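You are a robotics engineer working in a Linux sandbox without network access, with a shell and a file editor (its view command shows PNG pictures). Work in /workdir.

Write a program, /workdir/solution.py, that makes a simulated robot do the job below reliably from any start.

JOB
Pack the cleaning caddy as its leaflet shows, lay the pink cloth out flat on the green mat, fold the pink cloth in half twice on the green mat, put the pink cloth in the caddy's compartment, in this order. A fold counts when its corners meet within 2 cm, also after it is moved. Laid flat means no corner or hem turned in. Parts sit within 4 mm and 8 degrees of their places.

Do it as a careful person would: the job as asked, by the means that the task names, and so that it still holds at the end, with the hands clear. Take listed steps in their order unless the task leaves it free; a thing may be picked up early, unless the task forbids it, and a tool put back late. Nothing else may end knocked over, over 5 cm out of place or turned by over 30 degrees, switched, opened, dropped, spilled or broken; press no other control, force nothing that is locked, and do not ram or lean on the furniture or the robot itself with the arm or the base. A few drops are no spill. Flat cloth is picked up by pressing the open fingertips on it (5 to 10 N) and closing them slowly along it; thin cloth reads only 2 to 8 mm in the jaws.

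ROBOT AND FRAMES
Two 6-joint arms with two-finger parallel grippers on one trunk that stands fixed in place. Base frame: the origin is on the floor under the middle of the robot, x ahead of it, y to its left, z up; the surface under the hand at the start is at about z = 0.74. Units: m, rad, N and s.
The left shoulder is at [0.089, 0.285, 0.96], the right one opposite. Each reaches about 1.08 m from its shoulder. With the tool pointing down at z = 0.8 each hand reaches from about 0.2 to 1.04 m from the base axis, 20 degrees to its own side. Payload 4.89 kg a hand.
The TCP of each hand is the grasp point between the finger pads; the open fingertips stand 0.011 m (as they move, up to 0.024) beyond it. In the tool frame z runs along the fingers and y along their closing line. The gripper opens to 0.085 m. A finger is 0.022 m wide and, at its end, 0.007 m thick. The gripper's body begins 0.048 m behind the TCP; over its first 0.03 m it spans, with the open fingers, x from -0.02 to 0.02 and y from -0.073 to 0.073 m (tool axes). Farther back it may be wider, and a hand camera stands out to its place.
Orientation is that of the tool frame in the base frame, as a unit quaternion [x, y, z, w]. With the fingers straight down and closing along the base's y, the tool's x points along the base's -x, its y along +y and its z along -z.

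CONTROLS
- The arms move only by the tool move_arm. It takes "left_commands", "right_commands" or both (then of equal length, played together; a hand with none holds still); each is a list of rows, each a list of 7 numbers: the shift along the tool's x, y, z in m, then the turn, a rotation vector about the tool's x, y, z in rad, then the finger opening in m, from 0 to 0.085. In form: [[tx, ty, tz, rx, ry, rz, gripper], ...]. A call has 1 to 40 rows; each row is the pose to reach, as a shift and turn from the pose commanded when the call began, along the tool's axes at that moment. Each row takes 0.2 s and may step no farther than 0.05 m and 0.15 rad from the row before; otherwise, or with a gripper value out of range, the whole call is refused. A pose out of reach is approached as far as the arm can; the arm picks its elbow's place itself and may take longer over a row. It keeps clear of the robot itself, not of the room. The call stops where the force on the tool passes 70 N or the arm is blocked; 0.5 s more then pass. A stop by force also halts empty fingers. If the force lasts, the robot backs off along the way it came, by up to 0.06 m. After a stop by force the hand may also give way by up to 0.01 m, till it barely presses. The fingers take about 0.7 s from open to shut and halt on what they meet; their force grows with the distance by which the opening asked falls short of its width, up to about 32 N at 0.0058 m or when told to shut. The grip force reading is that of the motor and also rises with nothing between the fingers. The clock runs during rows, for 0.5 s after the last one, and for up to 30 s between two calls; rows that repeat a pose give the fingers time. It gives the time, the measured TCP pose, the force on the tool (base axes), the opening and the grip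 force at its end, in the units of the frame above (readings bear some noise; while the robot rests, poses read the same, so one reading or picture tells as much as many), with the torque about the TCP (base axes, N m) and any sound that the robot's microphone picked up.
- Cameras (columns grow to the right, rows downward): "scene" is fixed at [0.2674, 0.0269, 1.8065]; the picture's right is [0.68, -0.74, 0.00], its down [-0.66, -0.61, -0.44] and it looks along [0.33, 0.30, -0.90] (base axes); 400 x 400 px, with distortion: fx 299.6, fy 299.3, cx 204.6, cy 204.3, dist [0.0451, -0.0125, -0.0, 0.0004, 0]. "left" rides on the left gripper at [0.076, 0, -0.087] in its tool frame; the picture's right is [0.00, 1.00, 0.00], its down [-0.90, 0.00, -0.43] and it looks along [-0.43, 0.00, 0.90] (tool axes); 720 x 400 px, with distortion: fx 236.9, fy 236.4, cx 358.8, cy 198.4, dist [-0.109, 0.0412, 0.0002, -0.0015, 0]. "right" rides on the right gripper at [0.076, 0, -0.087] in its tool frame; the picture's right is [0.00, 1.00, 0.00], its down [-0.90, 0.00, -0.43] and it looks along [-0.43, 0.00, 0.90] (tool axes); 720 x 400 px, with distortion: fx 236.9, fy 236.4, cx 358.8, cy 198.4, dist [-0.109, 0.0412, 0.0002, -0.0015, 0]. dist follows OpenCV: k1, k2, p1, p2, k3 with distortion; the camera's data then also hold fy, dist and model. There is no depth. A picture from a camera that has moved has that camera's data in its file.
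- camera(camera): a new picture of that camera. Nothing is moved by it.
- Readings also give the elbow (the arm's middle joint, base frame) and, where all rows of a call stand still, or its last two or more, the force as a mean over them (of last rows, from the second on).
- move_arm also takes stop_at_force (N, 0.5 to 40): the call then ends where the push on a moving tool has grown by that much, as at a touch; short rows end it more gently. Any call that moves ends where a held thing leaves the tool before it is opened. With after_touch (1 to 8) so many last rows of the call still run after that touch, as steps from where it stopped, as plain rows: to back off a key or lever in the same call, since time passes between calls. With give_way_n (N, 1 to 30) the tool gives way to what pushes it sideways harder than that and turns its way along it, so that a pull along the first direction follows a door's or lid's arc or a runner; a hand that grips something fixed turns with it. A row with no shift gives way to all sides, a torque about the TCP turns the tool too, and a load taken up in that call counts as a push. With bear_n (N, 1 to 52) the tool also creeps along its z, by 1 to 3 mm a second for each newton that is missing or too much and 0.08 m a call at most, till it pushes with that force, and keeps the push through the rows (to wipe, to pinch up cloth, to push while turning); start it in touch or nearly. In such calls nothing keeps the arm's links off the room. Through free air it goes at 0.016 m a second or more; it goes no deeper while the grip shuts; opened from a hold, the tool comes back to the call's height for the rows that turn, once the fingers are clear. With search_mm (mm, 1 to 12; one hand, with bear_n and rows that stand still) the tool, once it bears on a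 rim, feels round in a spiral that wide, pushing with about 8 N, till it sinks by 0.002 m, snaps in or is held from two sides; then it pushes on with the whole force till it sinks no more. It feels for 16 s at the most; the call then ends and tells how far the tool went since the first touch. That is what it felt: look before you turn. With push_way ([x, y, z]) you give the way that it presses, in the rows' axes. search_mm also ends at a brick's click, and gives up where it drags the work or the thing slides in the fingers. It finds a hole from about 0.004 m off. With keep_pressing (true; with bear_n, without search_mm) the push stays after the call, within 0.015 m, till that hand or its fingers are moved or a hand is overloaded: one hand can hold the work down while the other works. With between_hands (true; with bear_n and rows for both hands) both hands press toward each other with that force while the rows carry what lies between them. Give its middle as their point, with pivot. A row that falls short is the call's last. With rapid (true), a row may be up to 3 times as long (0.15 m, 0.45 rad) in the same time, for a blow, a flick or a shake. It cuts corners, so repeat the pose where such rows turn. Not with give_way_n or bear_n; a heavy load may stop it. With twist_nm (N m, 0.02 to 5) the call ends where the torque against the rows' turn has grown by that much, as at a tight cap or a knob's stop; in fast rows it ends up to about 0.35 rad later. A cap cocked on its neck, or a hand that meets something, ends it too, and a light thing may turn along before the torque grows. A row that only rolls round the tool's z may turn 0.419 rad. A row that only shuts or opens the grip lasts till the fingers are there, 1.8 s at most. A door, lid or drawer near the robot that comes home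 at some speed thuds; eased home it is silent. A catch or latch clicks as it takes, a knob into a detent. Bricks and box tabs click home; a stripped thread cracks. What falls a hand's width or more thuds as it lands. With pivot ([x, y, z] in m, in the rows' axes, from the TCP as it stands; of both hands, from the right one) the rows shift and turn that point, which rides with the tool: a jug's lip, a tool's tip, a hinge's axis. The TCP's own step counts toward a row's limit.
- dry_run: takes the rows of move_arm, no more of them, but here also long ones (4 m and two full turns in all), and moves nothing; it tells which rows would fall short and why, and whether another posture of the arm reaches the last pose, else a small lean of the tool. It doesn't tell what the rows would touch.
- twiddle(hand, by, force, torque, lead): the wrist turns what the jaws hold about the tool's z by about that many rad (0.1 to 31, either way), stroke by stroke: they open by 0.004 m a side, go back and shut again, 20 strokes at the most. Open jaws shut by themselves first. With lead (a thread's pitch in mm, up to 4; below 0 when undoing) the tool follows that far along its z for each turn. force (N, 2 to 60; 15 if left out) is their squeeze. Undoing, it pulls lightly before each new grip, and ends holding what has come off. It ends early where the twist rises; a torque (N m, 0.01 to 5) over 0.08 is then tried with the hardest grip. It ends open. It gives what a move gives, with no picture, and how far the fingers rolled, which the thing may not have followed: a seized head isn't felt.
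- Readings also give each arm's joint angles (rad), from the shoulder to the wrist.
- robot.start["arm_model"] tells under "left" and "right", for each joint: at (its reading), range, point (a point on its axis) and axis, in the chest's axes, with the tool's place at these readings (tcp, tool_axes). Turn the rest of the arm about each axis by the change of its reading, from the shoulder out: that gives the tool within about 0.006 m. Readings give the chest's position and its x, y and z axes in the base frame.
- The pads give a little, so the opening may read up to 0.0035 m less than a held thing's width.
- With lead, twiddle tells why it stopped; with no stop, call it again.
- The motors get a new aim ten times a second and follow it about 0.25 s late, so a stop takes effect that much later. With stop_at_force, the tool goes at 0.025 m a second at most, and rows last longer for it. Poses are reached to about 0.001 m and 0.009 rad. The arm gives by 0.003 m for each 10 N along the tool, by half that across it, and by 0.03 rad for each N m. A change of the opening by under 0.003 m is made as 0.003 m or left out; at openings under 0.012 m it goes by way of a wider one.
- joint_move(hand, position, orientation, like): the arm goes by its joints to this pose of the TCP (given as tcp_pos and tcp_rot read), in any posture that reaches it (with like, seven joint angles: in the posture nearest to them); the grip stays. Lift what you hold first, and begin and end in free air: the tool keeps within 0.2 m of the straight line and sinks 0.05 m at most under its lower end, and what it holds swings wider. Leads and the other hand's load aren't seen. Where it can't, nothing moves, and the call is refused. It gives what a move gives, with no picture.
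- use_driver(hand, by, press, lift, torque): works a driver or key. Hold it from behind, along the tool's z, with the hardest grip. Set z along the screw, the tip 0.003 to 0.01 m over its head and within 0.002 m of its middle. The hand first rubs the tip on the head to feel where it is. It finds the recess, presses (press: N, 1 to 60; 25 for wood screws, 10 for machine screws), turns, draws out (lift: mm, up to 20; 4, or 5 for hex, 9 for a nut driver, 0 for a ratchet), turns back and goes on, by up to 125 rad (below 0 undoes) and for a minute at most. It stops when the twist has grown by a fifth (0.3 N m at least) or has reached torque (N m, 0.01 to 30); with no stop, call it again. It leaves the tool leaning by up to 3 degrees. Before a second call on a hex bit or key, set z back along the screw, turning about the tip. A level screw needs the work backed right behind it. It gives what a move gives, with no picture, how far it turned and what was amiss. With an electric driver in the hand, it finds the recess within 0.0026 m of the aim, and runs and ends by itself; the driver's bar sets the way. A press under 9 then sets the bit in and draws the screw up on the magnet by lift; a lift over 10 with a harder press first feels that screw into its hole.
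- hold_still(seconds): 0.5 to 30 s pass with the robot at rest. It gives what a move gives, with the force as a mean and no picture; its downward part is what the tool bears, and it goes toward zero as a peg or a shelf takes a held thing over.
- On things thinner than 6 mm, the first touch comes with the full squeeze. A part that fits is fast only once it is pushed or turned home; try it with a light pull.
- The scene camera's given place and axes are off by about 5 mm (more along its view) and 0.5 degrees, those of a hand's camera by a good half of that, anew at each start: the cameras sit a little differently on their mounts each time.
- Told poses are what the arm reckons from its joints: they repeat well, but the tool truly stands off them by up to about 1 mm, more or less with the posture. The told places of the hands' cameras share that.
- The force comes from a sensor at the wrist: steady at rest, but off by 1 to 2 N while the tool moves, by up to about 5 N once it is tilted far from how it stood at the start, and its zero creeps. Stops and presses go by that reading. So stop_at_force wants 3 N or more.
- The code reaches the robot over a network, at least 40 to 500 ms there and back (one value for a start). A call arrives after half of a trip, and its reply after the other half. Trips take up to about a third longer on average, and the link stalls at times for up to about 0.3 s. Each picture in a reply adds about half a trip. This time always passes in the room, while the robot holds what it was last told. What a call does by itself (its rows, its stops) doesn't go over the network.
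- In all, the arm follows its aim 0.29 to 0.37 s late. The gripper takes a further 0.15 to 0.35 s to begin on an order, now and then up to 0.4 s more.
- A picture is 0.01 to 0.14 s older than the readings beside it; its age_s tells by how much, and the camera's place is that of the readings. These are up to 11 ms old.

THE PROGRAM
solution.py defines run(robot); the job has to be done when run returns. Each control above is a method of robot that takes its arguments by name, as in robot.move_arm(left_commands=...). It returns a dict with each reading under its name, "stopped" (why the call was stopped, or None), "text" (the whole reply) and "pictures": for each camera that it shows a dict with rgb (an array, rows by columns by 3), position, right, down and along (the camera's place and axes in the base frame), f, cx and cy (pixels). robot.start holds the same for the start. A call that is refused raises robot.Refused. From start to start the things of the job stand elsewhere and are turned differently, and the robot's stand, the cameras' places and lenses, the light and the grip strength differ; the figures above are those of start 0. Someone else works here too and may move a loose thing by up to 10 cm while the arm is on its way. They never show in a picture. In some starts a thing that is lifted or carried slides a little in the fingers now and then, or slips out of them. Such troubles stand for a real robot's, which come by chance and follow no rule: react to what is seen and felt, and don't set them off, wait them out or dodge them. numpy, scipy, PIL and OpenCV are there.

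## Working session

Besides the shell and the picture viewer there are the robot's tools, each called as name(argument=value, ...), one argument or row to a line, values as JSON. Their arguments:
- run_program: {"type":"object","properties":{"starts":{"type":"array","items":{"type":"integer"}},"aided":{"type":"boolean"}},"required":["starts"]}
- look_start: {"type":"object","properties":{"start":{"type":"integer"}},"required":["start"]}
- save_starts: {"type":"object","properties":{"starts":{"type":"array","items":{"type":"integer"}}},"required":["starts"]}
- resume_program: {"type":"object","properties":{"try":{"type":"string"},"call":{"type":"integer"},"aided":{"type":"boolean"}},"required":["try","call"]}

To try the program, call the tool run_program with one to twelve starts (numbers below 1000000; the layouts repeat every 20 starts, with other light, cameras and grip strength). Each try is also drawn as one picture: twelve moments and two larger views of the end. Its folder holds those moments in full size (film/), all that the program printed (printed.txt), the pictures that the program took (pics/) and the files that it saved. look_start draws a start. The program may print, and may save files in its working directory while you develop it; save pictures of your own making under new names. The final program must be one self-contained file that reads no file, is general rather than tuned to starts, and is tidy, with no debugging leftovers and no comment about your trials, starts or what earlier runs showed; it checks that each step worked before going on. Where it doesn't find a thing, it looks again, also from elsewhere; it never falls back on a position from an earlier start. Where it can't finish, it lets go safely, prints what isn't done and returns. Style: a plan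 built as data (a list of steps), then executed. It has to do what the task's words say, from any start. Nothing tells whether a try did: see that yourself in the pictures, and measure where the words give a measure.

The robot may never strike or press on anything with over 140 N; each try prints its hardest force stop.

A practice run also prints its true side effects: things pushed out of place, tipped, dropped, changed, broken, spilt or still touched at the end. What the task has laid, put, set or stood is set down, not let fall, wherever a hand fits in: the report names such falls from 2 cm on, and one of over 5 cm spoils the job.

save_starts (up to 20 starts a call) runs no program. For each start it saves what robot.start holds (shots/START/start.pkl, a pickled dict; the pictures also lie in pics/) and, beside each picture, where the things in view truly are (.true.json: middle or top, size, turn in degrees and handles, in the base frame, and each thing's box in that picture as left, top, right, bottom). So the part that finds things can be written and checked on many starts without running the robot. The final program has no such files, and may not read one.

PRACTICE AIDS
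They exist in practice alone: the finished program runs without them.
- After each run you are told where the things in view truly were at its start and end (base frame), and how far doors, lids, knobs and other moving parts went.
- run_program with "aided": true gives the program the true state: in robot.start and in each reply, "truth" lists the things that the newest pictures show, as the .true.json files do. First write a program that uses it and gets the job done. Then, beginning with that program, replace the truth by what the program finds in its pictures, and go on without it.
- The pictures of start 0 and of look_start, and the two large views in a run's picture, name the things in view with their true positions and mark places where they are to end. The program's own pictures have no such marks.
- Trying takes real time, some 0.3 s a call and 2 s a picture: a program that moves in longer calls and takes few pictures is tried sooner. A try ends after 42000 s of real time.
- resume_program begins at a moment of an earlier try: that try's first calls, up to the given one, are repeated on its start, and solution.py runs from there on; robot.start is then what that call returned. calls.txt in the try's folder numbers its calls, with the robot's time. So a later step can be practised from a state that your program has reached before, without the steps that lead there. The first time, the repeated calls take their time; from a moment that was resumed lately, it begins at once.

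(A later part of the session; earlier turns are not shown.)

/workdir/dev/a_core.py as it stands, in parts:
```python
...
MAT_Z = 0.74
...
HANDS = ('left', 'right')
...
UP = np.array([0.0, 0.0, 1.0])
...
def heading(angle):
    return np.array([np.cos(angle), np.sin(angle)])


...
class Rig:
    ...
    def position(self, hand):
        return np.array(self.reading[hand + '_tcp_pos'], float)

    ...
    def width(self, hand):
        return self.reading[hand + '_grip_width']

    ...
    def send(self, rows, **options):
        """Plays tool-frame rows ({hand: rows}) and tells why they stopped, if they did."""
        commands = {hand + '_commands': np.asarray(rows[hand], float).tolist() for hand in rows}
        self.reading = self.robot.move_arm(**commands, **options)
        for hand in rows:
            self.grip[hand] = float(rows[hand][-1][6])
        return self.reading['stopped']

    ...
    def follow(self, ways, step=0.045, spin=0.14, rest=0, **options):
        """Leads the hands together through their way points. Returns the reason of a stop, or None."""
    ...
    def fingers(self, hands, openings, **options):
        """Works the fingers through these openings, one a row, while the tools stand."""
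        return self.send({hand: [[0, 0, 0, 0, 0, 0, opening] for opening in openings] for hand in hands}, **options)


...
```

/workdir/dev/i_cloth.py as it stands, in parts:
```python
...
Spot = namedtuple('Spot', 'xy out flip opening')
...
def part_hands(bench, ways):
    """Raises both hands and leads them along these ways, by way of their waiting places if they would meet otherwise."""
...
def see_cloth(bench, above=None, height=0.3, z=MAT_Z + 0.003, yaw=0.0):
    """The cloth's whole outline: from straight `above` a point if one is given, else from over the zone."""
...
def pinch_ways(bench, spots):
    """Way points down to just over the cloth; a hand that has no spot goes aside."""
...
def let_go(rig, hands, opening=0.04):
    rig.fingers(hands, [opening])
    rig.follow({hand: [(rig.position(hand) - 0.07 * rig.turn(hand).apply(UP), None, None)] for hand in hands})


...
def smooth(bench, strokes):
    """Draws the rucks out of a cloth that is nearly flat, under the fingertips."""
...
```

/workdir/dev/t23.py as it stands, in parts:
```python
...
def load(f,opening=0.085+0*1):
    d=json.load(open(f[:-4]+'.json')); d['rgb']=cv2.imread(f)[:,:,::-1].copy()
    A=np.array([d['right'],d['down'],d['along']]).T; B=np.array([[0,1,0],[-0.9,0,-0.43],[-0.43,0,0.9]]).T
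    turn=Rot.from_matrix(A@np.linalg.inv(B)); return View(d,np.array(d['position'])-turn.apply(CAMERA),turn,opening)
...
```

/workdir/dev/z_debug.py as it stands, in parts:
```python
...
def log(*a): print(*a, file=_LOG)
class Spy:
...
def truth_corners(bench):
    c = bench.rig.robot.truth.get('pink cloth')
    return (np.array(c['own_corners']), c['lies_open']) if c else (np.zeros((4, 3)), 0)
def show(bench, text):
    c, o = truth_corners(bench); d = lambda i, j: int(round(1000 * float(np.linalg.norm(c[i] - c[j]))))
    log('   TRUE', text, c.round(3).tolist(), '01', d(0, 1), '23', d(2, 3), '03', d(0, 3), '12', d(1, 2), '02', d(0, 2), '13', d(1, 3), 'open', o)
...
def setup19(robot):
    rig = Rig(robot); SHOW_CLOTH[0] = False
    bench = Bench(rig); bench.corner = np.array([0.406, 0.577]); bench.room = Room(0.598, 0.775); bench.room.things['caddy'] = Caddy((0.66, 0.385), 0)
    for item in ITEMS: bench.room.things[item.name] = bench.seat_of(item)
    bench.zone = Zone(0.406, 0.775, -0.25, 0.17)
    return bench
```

View /workdir/runs/027_start19/film.png

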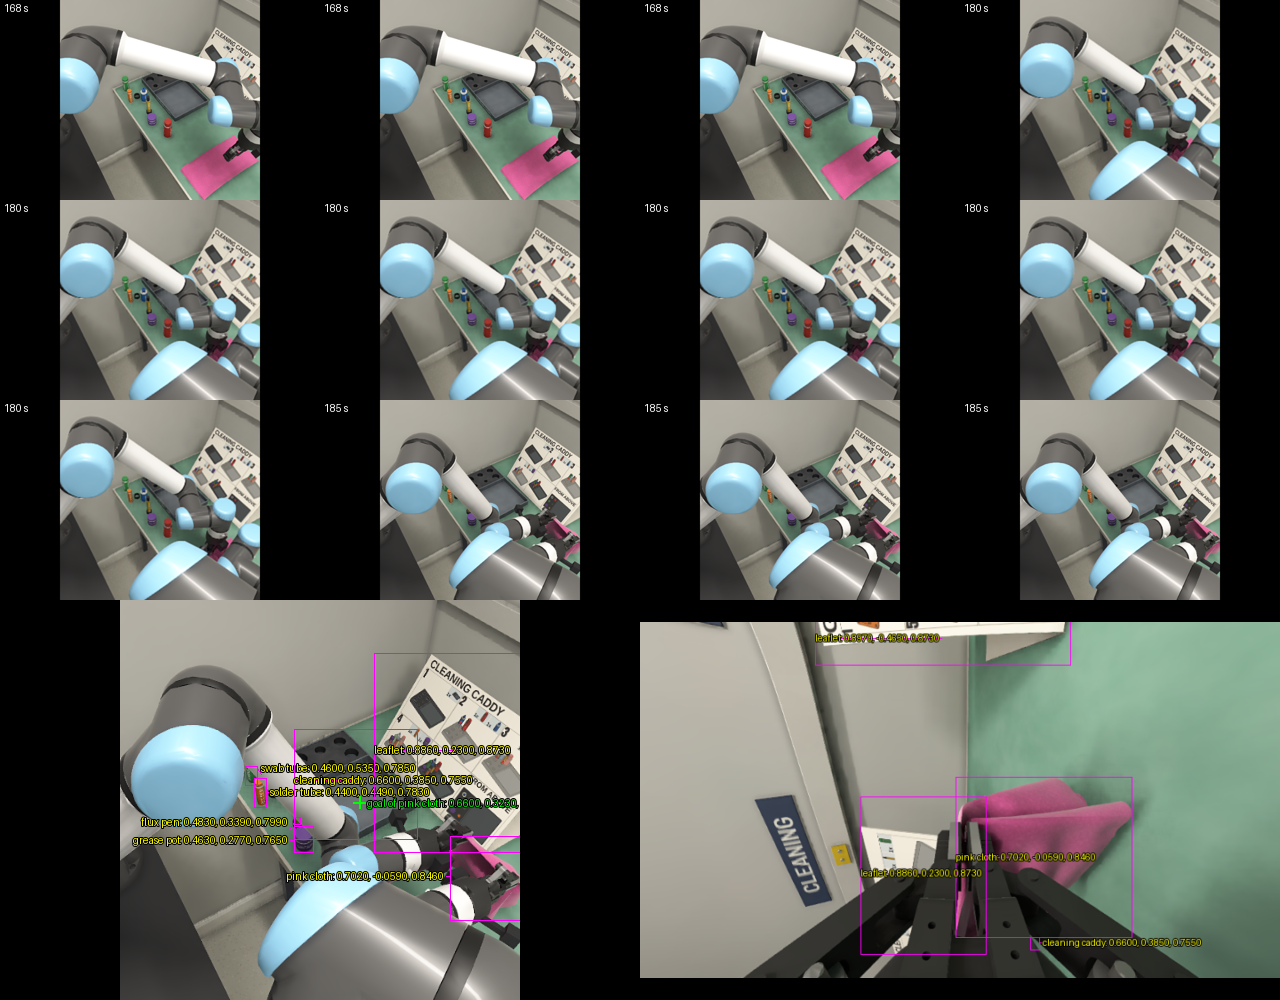

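```bash
cd /workdir; cat >> dev/z_debug.py <<'E'
FILM = []
def film(bench, text, hands=HANDS):
    for h in hands:
        im = np.asarray(bench.rig.robot.camera(camera=h)['pictures'][h]['rgb'])[130:400, 210:510, ::-1].copy()
        cv2.putText(im, '%s %s w%.1f' % (h[0], text, 1000 * bench.rig.width(h)), (3, 14), 0, 0.5, (0, 255, 255), 1); FILM.append(im)
    pickle.dump(FILM, open('film.pkl', 'wb'))
E
cat > dev/r6.py <<'E'
def trial(bench, opening, force, inset, steps):
    rig = bench.rig; c = truth_corners(bench)[0][:, :2]; mx = c[:, 0].mean(); y0 = c[:, 1].mean()
    log('== trial', opening, force, inset)
    spots = {'left': Spot(np.array([mx, y0 - inset]), heading(np.pi / 2), np.pi, opening), 'right': Spot(np.array([mx, y0 - inset - 0.118]), heading(-np.pi / 2), np.pi, opening)}
    part_hands(bench, pinch_ways(bench, spots))
    for k, ops in enumerate(steps):
        rig.send({h: [[0, 0, 0, 0, 0, 0, o] for o in ops] for h in HANDS}, bear_n=force); film(bench, 'o%d f%d' % (1000 * opening, force))
    show(bench, 'pinched')
    rig.follow({h: [(rig.position(h) + 0.04 * UP, None, None)] for h in HANDS}, step=0.02); film(bench, 'up'); show(bench, 'up')
    rig.follow({h: [(rig.position(h) - 0.03 * UP, None, None)] for h in HANDS}, step=0.02)
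    let_go(rig, HANDS, 0.03)
    spots = {'left': Spot(np.array([mx + 0.09, y0 - 0.07]), heading(0), 0, 0.03), 'right': Spot(np.array([mx - 0.09, y0 - 0.07]), heading(np.pi), np.pi, 0.03)}
    smooth(bench, [(spots, 0.045)])
def run(robot):
    robot = Spy(robot); bench = setup19(robot); rig = bench.rig
    bench.cloth = see_cloth(bench, bench.zone.middle, 0.28, MAT_Z + 0.004, -np.pi / 2)
    trial(bench, 0.045, 7, 0.015, [[0.045, 0.045, 0.035, 0.028], [0.022, 0.016], [0.012, 0, 0]])
    trial(bench, 0.035, 10, 0.015, [[0.035, 0.035, 0.03, 0.024], [0.02, 0.014], [0.012, 0, 0]])
E
cat > dev/films.py <<'E'
import sys,pickle,cv2,numpy as np
F=pickle.load(open(sys.argv[1]+'/film.pkl','rb')); cols=int(sys.argv[2]); z=float(sys.argv[3]) if len(sys.argv)>3 else 1
if len(sys.argv)>4: F=[F[int(i)] for i in sys.argv[4].split(',')]
elif cols%2==0 and len(F)%(2*cols)==0: F=[f for i in range(0,len(F),2*cols) for f in F[i:i+2*cols:2]+F[i+1:i+2*cols:2]]
F=[cv2.resize(f,None,fx=z,fy=z,interpolation=cv2.INTER_CUBIC) for f in F]
while len(F)%cols: F.append(F[0]*0)
cv2.imwrite('/workdir/my/a.png',np.vstack([np.hstack(F[i:i+cols]) for i in range(0,len(F),cols)]))
E
dev/mk.sh h_outline.py i_cloth.py j_fold.py z_debug.py r6.py
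```

```text
(no output)
```

resume_program(
  try="024_start19",
  call=61,
  aided=true,
)

```text
start 19: the program ran to its end; ended at 233 s after 38 calls; force stops 0; side effects: caddy wiper is still touched; picture: runs/028_start19/film.png
truly, at the start (base frame, m): alcohol bottle middle [0.504, 0.42, 0.789], turned -70.0 degrees; contact cleaner can middle [0.488, 0.181, 0.792], turned -43.0 degrees; swab tube middle [0.46, 0.535, 0.785], turned 162.0 degrees; flux pen middle [0.483, 0.339, 0.799], turned -90.0 degrees; grease pot middle [0.463, 0.277, 0.765], turned -107.0 degrees; solder tube middle [0.44, 0.449, 0.783], turned -91.0 degrees; pink cloth middle [0.655, -0.044, 0.758], its own corners [[0.617, -0.074, 0.741], [0.6, 0.005, 0.75], [0.568, -0.04, 0.752], [0.794, -0.105, 0.753]], 25% lying open; green mat top [0.748, -0.062, 0.74], turned 90.0 degrees; caddy's compartment top [0.66, 0.323, 0.745], turned 90.0 degrees; direction contact pad middle [0.473, -0.3, 0.75], turned -90.0 degrees; cleaning caddy middle [0.66, 0.385, 0.755], turned -90.0 degrees; menu key middle [0.723, -0.265, 0.747], turned -90.0 degrees; direction key middle [0.663, -0.315, 0.747], turned -90.0 degrees; front shell middle [0.563, -0.365, 0.752], turned -90.0 degrees; menu key middle [0.723, -0.315, 0.747], turned -90.0 degrees; button contact pad middle [0.473, -0.375, 0.75], turned -90.0 degrees
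truly, at the end (base frame, m): contact cleaner can middle [0.488, 0.181, 0.792], turned -43.0 degrees; flux pen middle [0.483, 0.339, 0.799], turned -90.0 degrees; grease pot middle [0.463, 0.277, 0.765], turned -107.0 degrees; pink cloth middle [0.55, -0.066, 0.743], its own corners [[0.71, -0.007, 0.743], [0.69, 0.004, 0.746], [0.396, 0.002, 0.742], [0.413, 0.009, 0.742]], 52% lying open; green mat top [0.748, -0.062, 0.74], turned 90.0 degrees; caddy's compartment top [0.66, 0.323, 0.745], turned 90.0 degrees; menu key middle [0.723, -0.265, 0.747], turned -90.0 degrees; direction contact pad middle [0.473, -0.3, 0.75], turned -90.0 degrees; direction key middle [0.663, -0.315, 0.747], turned -90.0 degrees; front shell middle [0.563, -0.365, 0.752], turned -90.0 degrees; leaflet middle [0.886, 0.23, 0.873], turned -91.0 degrees; leaflet middle [0.897, -0.465, 0.873], turned -90.0 degrees
```

```bash
cd /workdir; grep -v ' pic ' runs/028_start19/log.txt | cut -c1-200; python3 dev/films.py runs/028_start19 4 1.2
```

```text
#1 t=169.7 l[0.5863, -0.1017, 0.9227] F[1.1, 0.1, -0.3] w0.0848 r[0.3659, -0.3502, 1.06] F[0.8, -0.2, 0.0] w0.0851  (2s)
   TRUE seen 1 [[0.73, 0.01, 0.743], [0.738, 0.012, 0.745], [0.443, 0.012, 0.745], [0.435, 0.01, 0.742]] 01 8 23 9 03 295 12 295 02 287 13 303 open 0.51
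== trial 0.045 7 0.015
#3 t=174.3 l[0.5874, -0.004, 0.7689] F[0.6, -0.3, -0.3] w0.0448 r[0.5883, -0.122, 0.7698] F[-0.1, -0.8, 0.0] w0.0451  (9s)
#4 t=177.3 l[0.5875, -0.0043, 0.7664] F[-0.2, -0.2, 8.2] M[0.01, 0.08, 0.0] w0.0269 r[0.5888, -0.122, 0.7654] F[1.6, -0.6, 6.6] M[0.14, 0.1, 0.0] w0.0282 bear_n=7  (28s)
#7 t=179.6 l[0.5876, -0.0047, 0.7669] F[0.6, -0.5, 8.1] M[0.04, 0.06, -0.01] w0.0144 r[0.5888, -0.1216, 0.7659] F[-0.7, -0.7, 7.4] M[0.13, 0.03, 0.0] w0.0157 bear_n=7  (22s)
#10 t=186.7 l[0.5877, -0.0045, 0.7671] F[0.9, -0.3, 6.0] M[-0.03, 0.01, 0.0] w0.0048 r[0.5889, -0.1217, 0.7659] F[1.1, -0.6, 6.0] M[0.15, -0.05, -0.01] w0.0038 bear_n=7  (87s)
   TRUE pinched [[0.712, 0.015, 0.744], [0.72, 0.014, 0.746], [0.46, 0.01, 0.745], [0.452, 0.008, 0.742]] 01 8 23 9 03 260 12 260 02 252 13 268 open 0.45
#13 t=189.3 l[0.5867, -0.0039, 0.8032] F[0.7, -0.1, -0.5] w0.0026 r[0.5883, -0.1218, 0.803] F[-0.2, -0.5, -0.3] w0.0029  (22s)
   TRUE up [[0.707, 0.015, 0.743], [0.712, 0.016, 0.745], [0.464, 0.007, 0.744], [0.453, 0.0, 0.742]] 01 5 23 13 03 254 12 248 02 243 13 260 open 0.43
#16 t=191.1 l[0.5869, -0.0041, 0.7738] F[0.3, -0.2, 0.2] w0.0026 r[0.5886, -0.1216, 0.7742] F[-0.5, -0.3, 5.1] w0.0029  (14s)
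#17 t=193.6 l[0.5869, -0.0041, 0.7737] F[0.3, 0.0, -0.2] w0.0304 r[0.5884, -0.1214, 0.7751] F[0.1, -0.6, 0.3] w0.0301  (19s)
#18 t=194.8 l[0.587, -0.0042, 0.8431] F[0.7, 0.1, -0.8] w0.0304 r[0.5877, -0.1222, 0.8425] F[0.4, -0.5, -0.6] w0.0301  (6s)
#19 t=200.6 l[0.676, -0.0598, 0.7696] F[0.9, 0.0, -0.4] w0.0304 r[0.4966, -0.0594, 0.7699] F[-0.1, -0.6, 0.9] w0.0301  (11s)
#20 t=203.4 l[0.7166, -0.0604, 0.7659] F[-12.5, 0.4, 6.4] M[0.02, 0.28, -0.09] w0.0304 r[0.4564, -0.0586, 0.7659] F[13.5, -0.7, 3.6] M[0.2, -0.25, 0.18] w0.0294 bear_n=4  (22s)
   TRUE stroked [[0.727, 0.013, 0.745], [0.731, 0.013, 0.749], [0.439, 0.006, 0.748], [0.433, 0.001, 0.742]] 01 6 23 10 03 294 12 292 02 288 13 298 open 0.46
== trial 0.035 10 0.015
#21 t=209.8 l[0.5868, -0.0063, 0.7665] F[0.6, 0.0, -0.1] w0.0355 r[0.5775, -0.1258, 0.7664] F[0.0, -1.0, 0.8] w0.0349  (22s)
#22 t=212.7 l[0.5865, -0.007, 0.7663] F[0.4, -0.3, 9.5] M[0.07, 0.1, 0.02] w0.0240 r[0.579, -0.1253, 0.7657] F[1.3, -1.0, 10.3] M[0.19, -0.18, 0.03] w0.0221 bear_n=10  (25s)
#25 t=215.5 l[0.5873, -0.0073, 0.7667] F[0.6, -0.5, 9.3] M[0.07, 0.08, 0.01] w0.0134 r[0.5785, -0.125, 0.7659] F[0.9, -1.0, 11.3] M[0.17, -0.08, 0.02] w0.0122 bear_n=10  (22s)
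#28 t=216.8 l[0.5873, -0.0073, 0.7672] F[0.4, -0.3, 1.6] M[0.05, 0.06, 0.01] w0.0109 r[0.5783, -0.125, 0.7662] F[0.0, -0.7, 2.2] M[0.11, -0.04, 0.02] w0.0112 bear_n=10 STOP stopped in row 1 (right han
   TRUE pinched [[0.711, 0.003, 0.744], [0.698, 0.006, 0.746], [0.431, 0.011, 0.745], [0.433, 0.012, 0.742]] 01 13 23 4 03 278 12 267 02 280 13 265 open 0.46
#31 t=219.5 l[0.5874, -0.0072, 0.8067] F[0.1, 0.0, -0.6] w0.0026 r[0.5783, -0.125, 0.8059] F[0.0, -0.4, 0.1] w0.0026  (24s)
   TRUE up [[0.709, -0.01, 0.744], [0.682, 0.004, 0.744], [0.437, 0.004, 0.748], [0.436, 0.006, 0.742]] 01 30 23 6 03 273 12 245 02 272 13 246 open 0.44
#34 t=221.2 l[0.5875, -0.0072, 0.7764] F[0.3, -0.1, 0.1] w0.0026 r[0.5787, -0.1247, 0.7765] F[0.0, -0.6, 2.3] w0.0026  (14s)
#35 t=222.7 l[0.5875, -0.0072, 0.7764] F[0.8, 0.1, -0.1] w0.0304 r[0.5786, -0.1248, 0.7754] F[-0.3, -0.7, 0.4] w0.0304  (17s)
#36 t=223.9 l[0.5872, -0.007, 0.8461] F[0.7, -0.1, -0.4] w0.0304 r[0.5789, -0.1252, 0.8457] F[-0.3, -0.8, 0.1] w0.0304  (7s)
#37 t=229.6 l[0.6719, -0.0613, 0.77] F[0.2, -0.1, -0.4] w0.0304 r[0.4929, -0.0615, 0.7708] F[-0.2, 0.1, 0.4] w0.0304  (14s)
#38 t=232.5 l[0.7169, -0.0619, 0.7651] F[-1.6, -0.4, 2.4] M[0.03, 0.03, -0.01] w0.0304 r[0.4487, -0.0615, 0.7652] F[2.4, -0.6, 4.3] M[0.07, 0.02, 0.01] w0.0304 bear_n=4  (22s)
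   TRUE stroked [[0.71, -0.007, 0.743], [0.69, 0.004, 0.746], [0.396, 0.002, 0.742], [0.413, 0.009, 0.742]] 01 23 23 18 03 297 12 294 02 314 13 277 open 0.52
```

View /workdir/my/a.png

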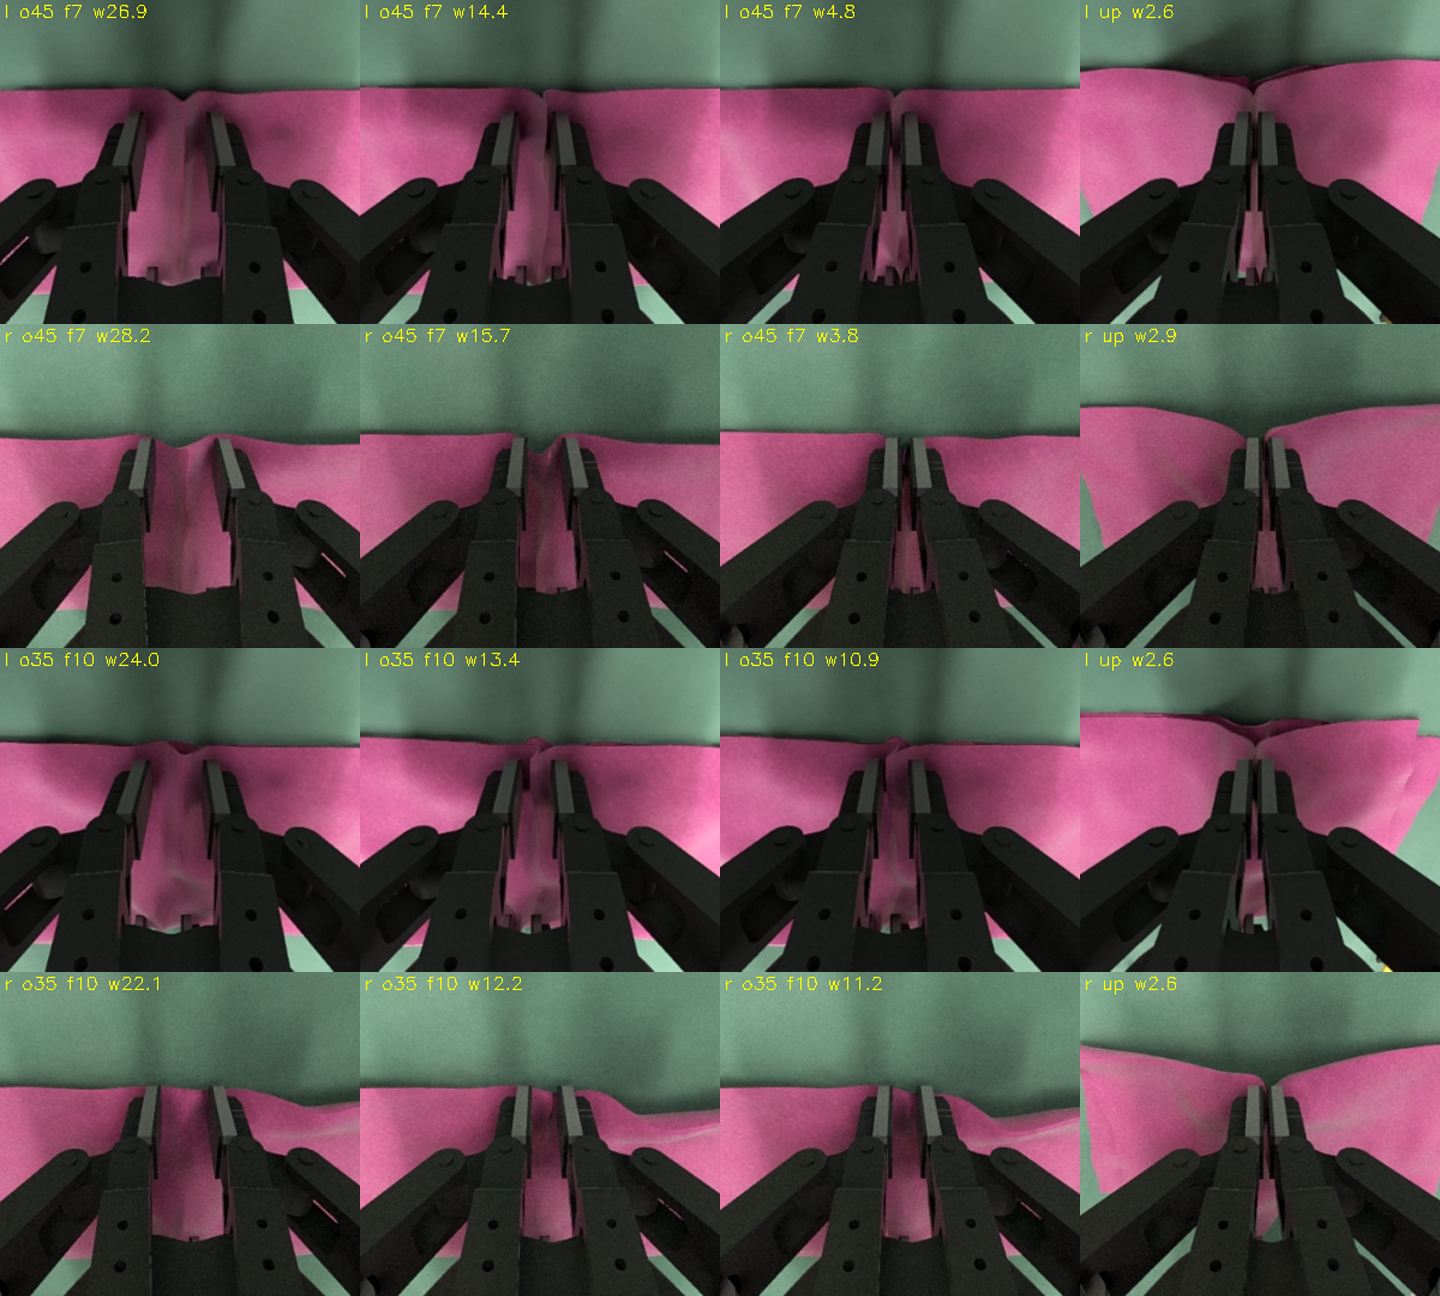

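```bash
cd /workdir; cat > dev/r6.py <<'E'
def trial(bench, opening, force, dx, last, unload=False, n=4):
    rig = bench.rig; c = truth_corners(bench)[0][:, :2]; mx = c[:, 0].mean() + dx; y0 = c[:, 1].mean(); inset = 0.015
    log('== trial', opening, force, dx, last, unload)
    spots = {'left': Spot(np.array([mx, y0 - inset]), heading(np.pi / 2), np.pi, opening), 'right': Spot(np.array([mx, y0 - inset - 0.118]), heading(-np.pi / 2), np.pi, opening)}
    ways = pinch_ways(bench, spots)
    rig.follow({h: w[1:] for h, w in ways.items()} if rig.position('left')[2] < 0.82 else ways)
    rows = lambda ops: {h: [[0, 0, 0, 0, 0, 0, o] for o in ops] for h in HANDS}
    rig.send(rows([opening] * 2 + list(np.linspace(opening, 0.012, n)) + ([] if unload else [last] * 2)), bear_n=force)
    if unload: rig.follow({h: [(rig.position(h) + 0.002 * UP, None, None)] for h in HANDS}); rig.fingers(HANDS, [last])
    show(bench, 'pinched')
    rig.follow({h: [(rig.position(h) + 0.05 * UP, None, None)] for h in HANDS}, step=0.02); film(bench, 'o%d f%d l%d' % (1000 * opening, force, 1000 * last)); show(bench, 'up')
    rig.follow({h: [(rig.position(h) - 0.045 * UP, None, None)] for h in HANDS}, step=0.02)
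    rig.send(rows([last] * 2 + list(np.linspace(0.012, opening + 0.02, 5))), bear_n=5)
    rig.follow({h: [(rig.position(h) + 0.02 * UP, None, None)] for h in HANDS}); show(bench, 'back')
def run(robot):
    robot = Spy(robot); bench = setup19(robot); rig = bench.rig
    bench.cloth = see_cloth(bench, bench.zone.middle, 0.28, MAT_Z + 0.004, -np.pi / 2)
    trial(bench, 0.045, 7, 0, 0.004)
    trial(bench, 0.045, 7, 0, 0, True)
    trial(bench, 0.045, 7, 0.004, 0)
    trial(bench, 0.052, 7, 0, 0)
    trial(bench, 0.037, 7, 0, 0)
    trial(bench, 0.07, 7, 0, 0, n=7)
E
dev/mk.sh h_outline.py i_cloth.py j_fold.py z_debug.py r6.py
```

```text
(no output)
```

resume_program(
  try="024_start19",
  call=61,
  aided=true,
)

```text
start 19: the program crashed; ended at 277 s after 51 calls; force stops 0; side effects: caddy wiper is still touched; picture: runs/029_start19/film.png
truly, at the start (base frame, m): alcohol bottle middle [0.504, 0.42, 0.789], turned -70.0 degrees; contact cleaner can middle [0.488, 0.181, 0.792], turned -43.0 degrees; swab tube middle [0.46, 0.535, 0.785], turned 162.0 degrees; flux pen middle [0.483, 0.339, 0.799], turned -90.0 degrees; grease pot middle [0.463, 0.277, 0.765], turned -107.0 degrees; solder tube middle [0.44, 0.449, 0.783], turned -91.0 degrees; pink cloth middle [0.655, -0.044, 0.758], its own corners [[0.617, -0.074, 0.741], [0.6, 0.005, 0.75], [0.568, -0.04, 0.752], [0.794, -0.105, 0.753]], 25% lying open; green mat top [0.748, -0.062, 0.74], turned 90.0 degrees; caddy's compartment top [0.66, 0.323, 0.745], turned 90.0 degrees; direction contact pad middle [0.473, -0.3, 0.75], turned -90.0 degrees; cleaning caddy middle [0.66, 0.385, 0.755], turned -90.0 degrees; menu key middle [0.723, -0.265, 0.747], turned -90.0 degrees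; direction key middle [0.663, -0.315, 0.747], turned -90.0 degrees; front shell middle [0.563, -0.365, 0.752], turned -90.0 degrees; menu key middle [0.723, -0.315, 0.747], turned -90.0 degrees; button contact pad middle [0.473, -0.375, 0.75], turned -90.0 degrees
truly, at the end (base frame, m): alcohol bottle middle [0.504, 0.42, 0.789], turned -70.0 degrees; contact cleaner can middle [0.488, 0.181, 0.792], turned -43.0 degrees; swab tube middle [0.46, 0.535, 0.785], turned 162.0 degrees; flux pen middle [0.483, 0.339, 0.799], turned -90.0 degrees; grease pot middle [0.463, 0.277, 0.765], turned -107.0 degrees; solder tube middle [0.44, 0.449, 0.783], turned -91.0 degrees; pink cloth middle [0.561, -0.05, 0.748], its own corners [[0.597, 0.063, 0.744], [0.607, 0.06, 0.746], [0.488, 0.013, 0.741], [0.467, -0.018, 0.742]], 33% lying open; green mat top [0.748, -0.062, 0.74], turned 90.0 degrees; leaflet middle [0.886, 0.23, 0.873], turned -91.0 degrees; cleaning caddy middle [0.66, 0.385, 0.755], turned -90.0 degrees
Traceback (most recent call last):
  File "solution.py", line 1723, in run
    trial(bench, 0.07, 7, 0, 0, n=7)
    ~~~~~^^^^^^^^^^^^^^^^^^^^^^^^^^^
  File "solution.py", line 1713, in trial
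    rig.send(rows([last] * 2 + list(np.linspace(0.012, opening + 0.02, 5))), bear_n=5)
    ~~~~~~~~^^^^^^^^^^^^^^^^^^^^^^^^^^^^^^^^^^^^^^^^^^^^^^^^^^^^^^^^^^^^^^^^^^^^^^^^^^
  File "solution.py", line 237, in send
    self.reading = self.robot.move_arm(**commands, **options)
                   ~~~~~~~~~~~~~~~~~~~^^^^^^^^^^^^^^^^^^^^^^^
  File "solution.py", line 1625, in call
    t = time.time(); r = f(**kw); s.n += 1
                         ~^^^^^^
Refused: 0.09000000000000001 is not a number from 0 to 0.085
```

```bash
cd /workdir; cat > dev/w.sh <<'E'
#!/bin/bash
grep -v ' pic ' $1/log.txt | sed -E 's/ F\[[^]]*\]//g; s/ M\[[^]]*\]//g; s/([lr])\[[^,]*, [^,]*, ([^]]*)\]/\1 \2/g; s/TRUE ([a-z 0-9]+) \[\[.*\]\]/\1/' | cut -c1-150
E
chmod +x dev/w.sh; dev/w.sh runs/029_start19; python3 dev/films.py runs/029_start19 6 0.8
```

```text
#1 t=169.7 l 0.9227 w0.0848 r 1.06 w0.0851  (3s)
   seen 1 01 8 23 9 03 295 12 295 02 287 13 303 open 0.51
== trial 0.045 7 0 0.004 False
#3 t=174.1 l 0.7689 w0.0448 r 0.7696 w0.0451  (11s)
#4 t=179.6 l 0.7668 w0.0032 r 0.7659 w0.0045 bear_n=7  (63s)
   pinched 01 8 23 10 03 261 12 260 02 252 13 269 open 0.44
#5 t=181.1 l 0.8135 w0.0029 r 0.8127 w0.0032  (19s)
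   up 01 4 23 19 03 249 12 238 02 234 13 253 open 0.42
#8 t=183.0 l 0.7689 w0.0029 r 0.7675 w0.0032  (16s)
#9 t=186.5 l 0.7612 w0.0653 r 0.7593 w0.0656 bear_n=5  (37s)
#10 t=187.5 l 0.7811 w0.0653 r 0.7775 w0.0646  (8s)
   back 01 9 23 20 03 267 12 260 02 251 13 275 open 0.48
== trial 0.045 7 0 0 True
#11 t=188.8 l 0.7684 w0.0451 r 0.7684 w0.0451  (8s)
#12 t=192.7 l 0.7668 w0.0131 r 0.7661 w0.0131 bear_n=7  (44s)
#13 t=193.8 l 0.7669 w0.0131 r 0.7662 w0.0131  (12s)
#14 t=195.9 l 0.767 w0.0112 r 0.7663 w0.0109  (28s)
   pinched 01 9 23 18 03 233 12 226 02 218 13 242 open 0.43
#15 t=197.4 l 0.8151 w0.0112 r 0.8153 w0.0109  (18s)
   up 01 9 23 19 03 197 12 189 02 180 13 206 open 0.37
#18 t=199.3 l 0.7706 w0.0112 r 0.7709 w0.0109  (14s)
#19 t=203.1 l 0.7599 w0.0656 r 0.7603 w0.0656 bear_n=5  (37s)
#20 t=204.2 l 0.7777 w0.0653 r 0.7794 w0.0656  (10s)
   back 01 9 23 13 03 247 12 247 02 239 13 256 open 0.46
== trial 0.045 7 0.004 0 False
#21 t=206.1 l 0.7685 w0.0451 r 0.769 w0.0448  (11s)
#22 t=210.3 l 0.7667 w0.0045 r 0.766 w0.0045 bear_n=7  (55s)
   pinched 01 9 23 14 03 211 12 210 02 201 13 220 open 0.4
#23 t=211.8 l 0.813 w0.0045 r 0.8128 w0.0045  (21s)
   up 01 9 23 13 03 177 12 175 02 166 13 185 open 0.34
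#26 t=213.7 l 0.7692 w0.0045 r 0.7677 w0.0045  (20s)
#27 t=221.8 l 0.7602 w0.0653 r 0.7598 w0.0653 bear_n=5  (108s)
#28 t=222.8 l 0.7785 w0.0646 r 0.7793 w0.0646  (11s)
   back 01 7 23 17 03 240 12 232 02 226 13 245 open 0.46
== trial 0.052 7 0 0 False
#29 t=224.7 l 0.7675 w0.0518 r 0.7674 w0.0518  (14s)
#30 t=234.1 l 0.7672 w0.0048 r 0.7659 w0.0096 bear_n=7  (105s)
   pinched 01 8 23 25 03 214 12 197 02 191 13 220 open 0.4
#31 t=236.3 l 0.8139 w0.0029 r 0.8142 w0.0090  (25s)
   up 01 7 23 26 03 194 12 175 02 170 13 199 open 0.37
#34 t=238.1 l 0.7706 w0.0029 r 0.773 w0.0090  (18s)
#35 t=242.8 l 0.7592 w0.0730 r 0.7648 w0.0720 bear_n=5  (55s)
#36 t=243.8 l 0.7788 w0.0730 r 0.7839 w0.0720  (9s)
   back 01 8 23 16 03 202 12 201 02 195 13 209 open 0.42
== trial 0.037 7 0 0 False
#37 t=245.7 l 0.7705 w0.0368 r 0.7709 w0.0371  (14s)
#38 t=254.2 l 0.7668 w0.0029 r 0.7686 w0.0045 bear_n=7  (107s)
   pinched 01 8 23 33 03 195 12 173 02 166 13 201 open 0.38
#39 t=255.6 l 0.813 w0.0029 r 0.8166 w0.0032  (20s)
   up 01 8 23 35 03 176 12 152 02 145 13 182 open 0.36
#42 t=257.5 l 0.7691 w0.0029 r 0.7726 w0.0032  (19s)
#43 t=260.9 l 0.7632 w0.0573 r 0.7671 w0.0573 bear_n=5  (38s)
#44 t=262.0 l 0.7816 w0.0573 r 0.7866 w0.0573  (8s)
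   back 01 9 23 34 03 211 12 192 02 183 13 219 open 0.43
== trial 0.07 7 0 0 False
#45 t=264.0 l 0.7629 w0.0701 r 0.7632 w0.0704  (10s)
#46 t=273.3 l 0.7665 w0.0045 r 0.7664 w0.0070 bear_n=7  (165s)
   pinched 01 9 23 45 03 164 12 129 02 121 13 171 open 0.35
#47 t=274.7 l 0.813 w0.0035 r 0.8125 w0.0048  (22s)
   up 01 9 23 40 03 132 12 101 02 94 13 139 open 0.29
#50 t=276.6 l 0.7683 w0.0035 r 0.7693 w0.0051  (17s)
```

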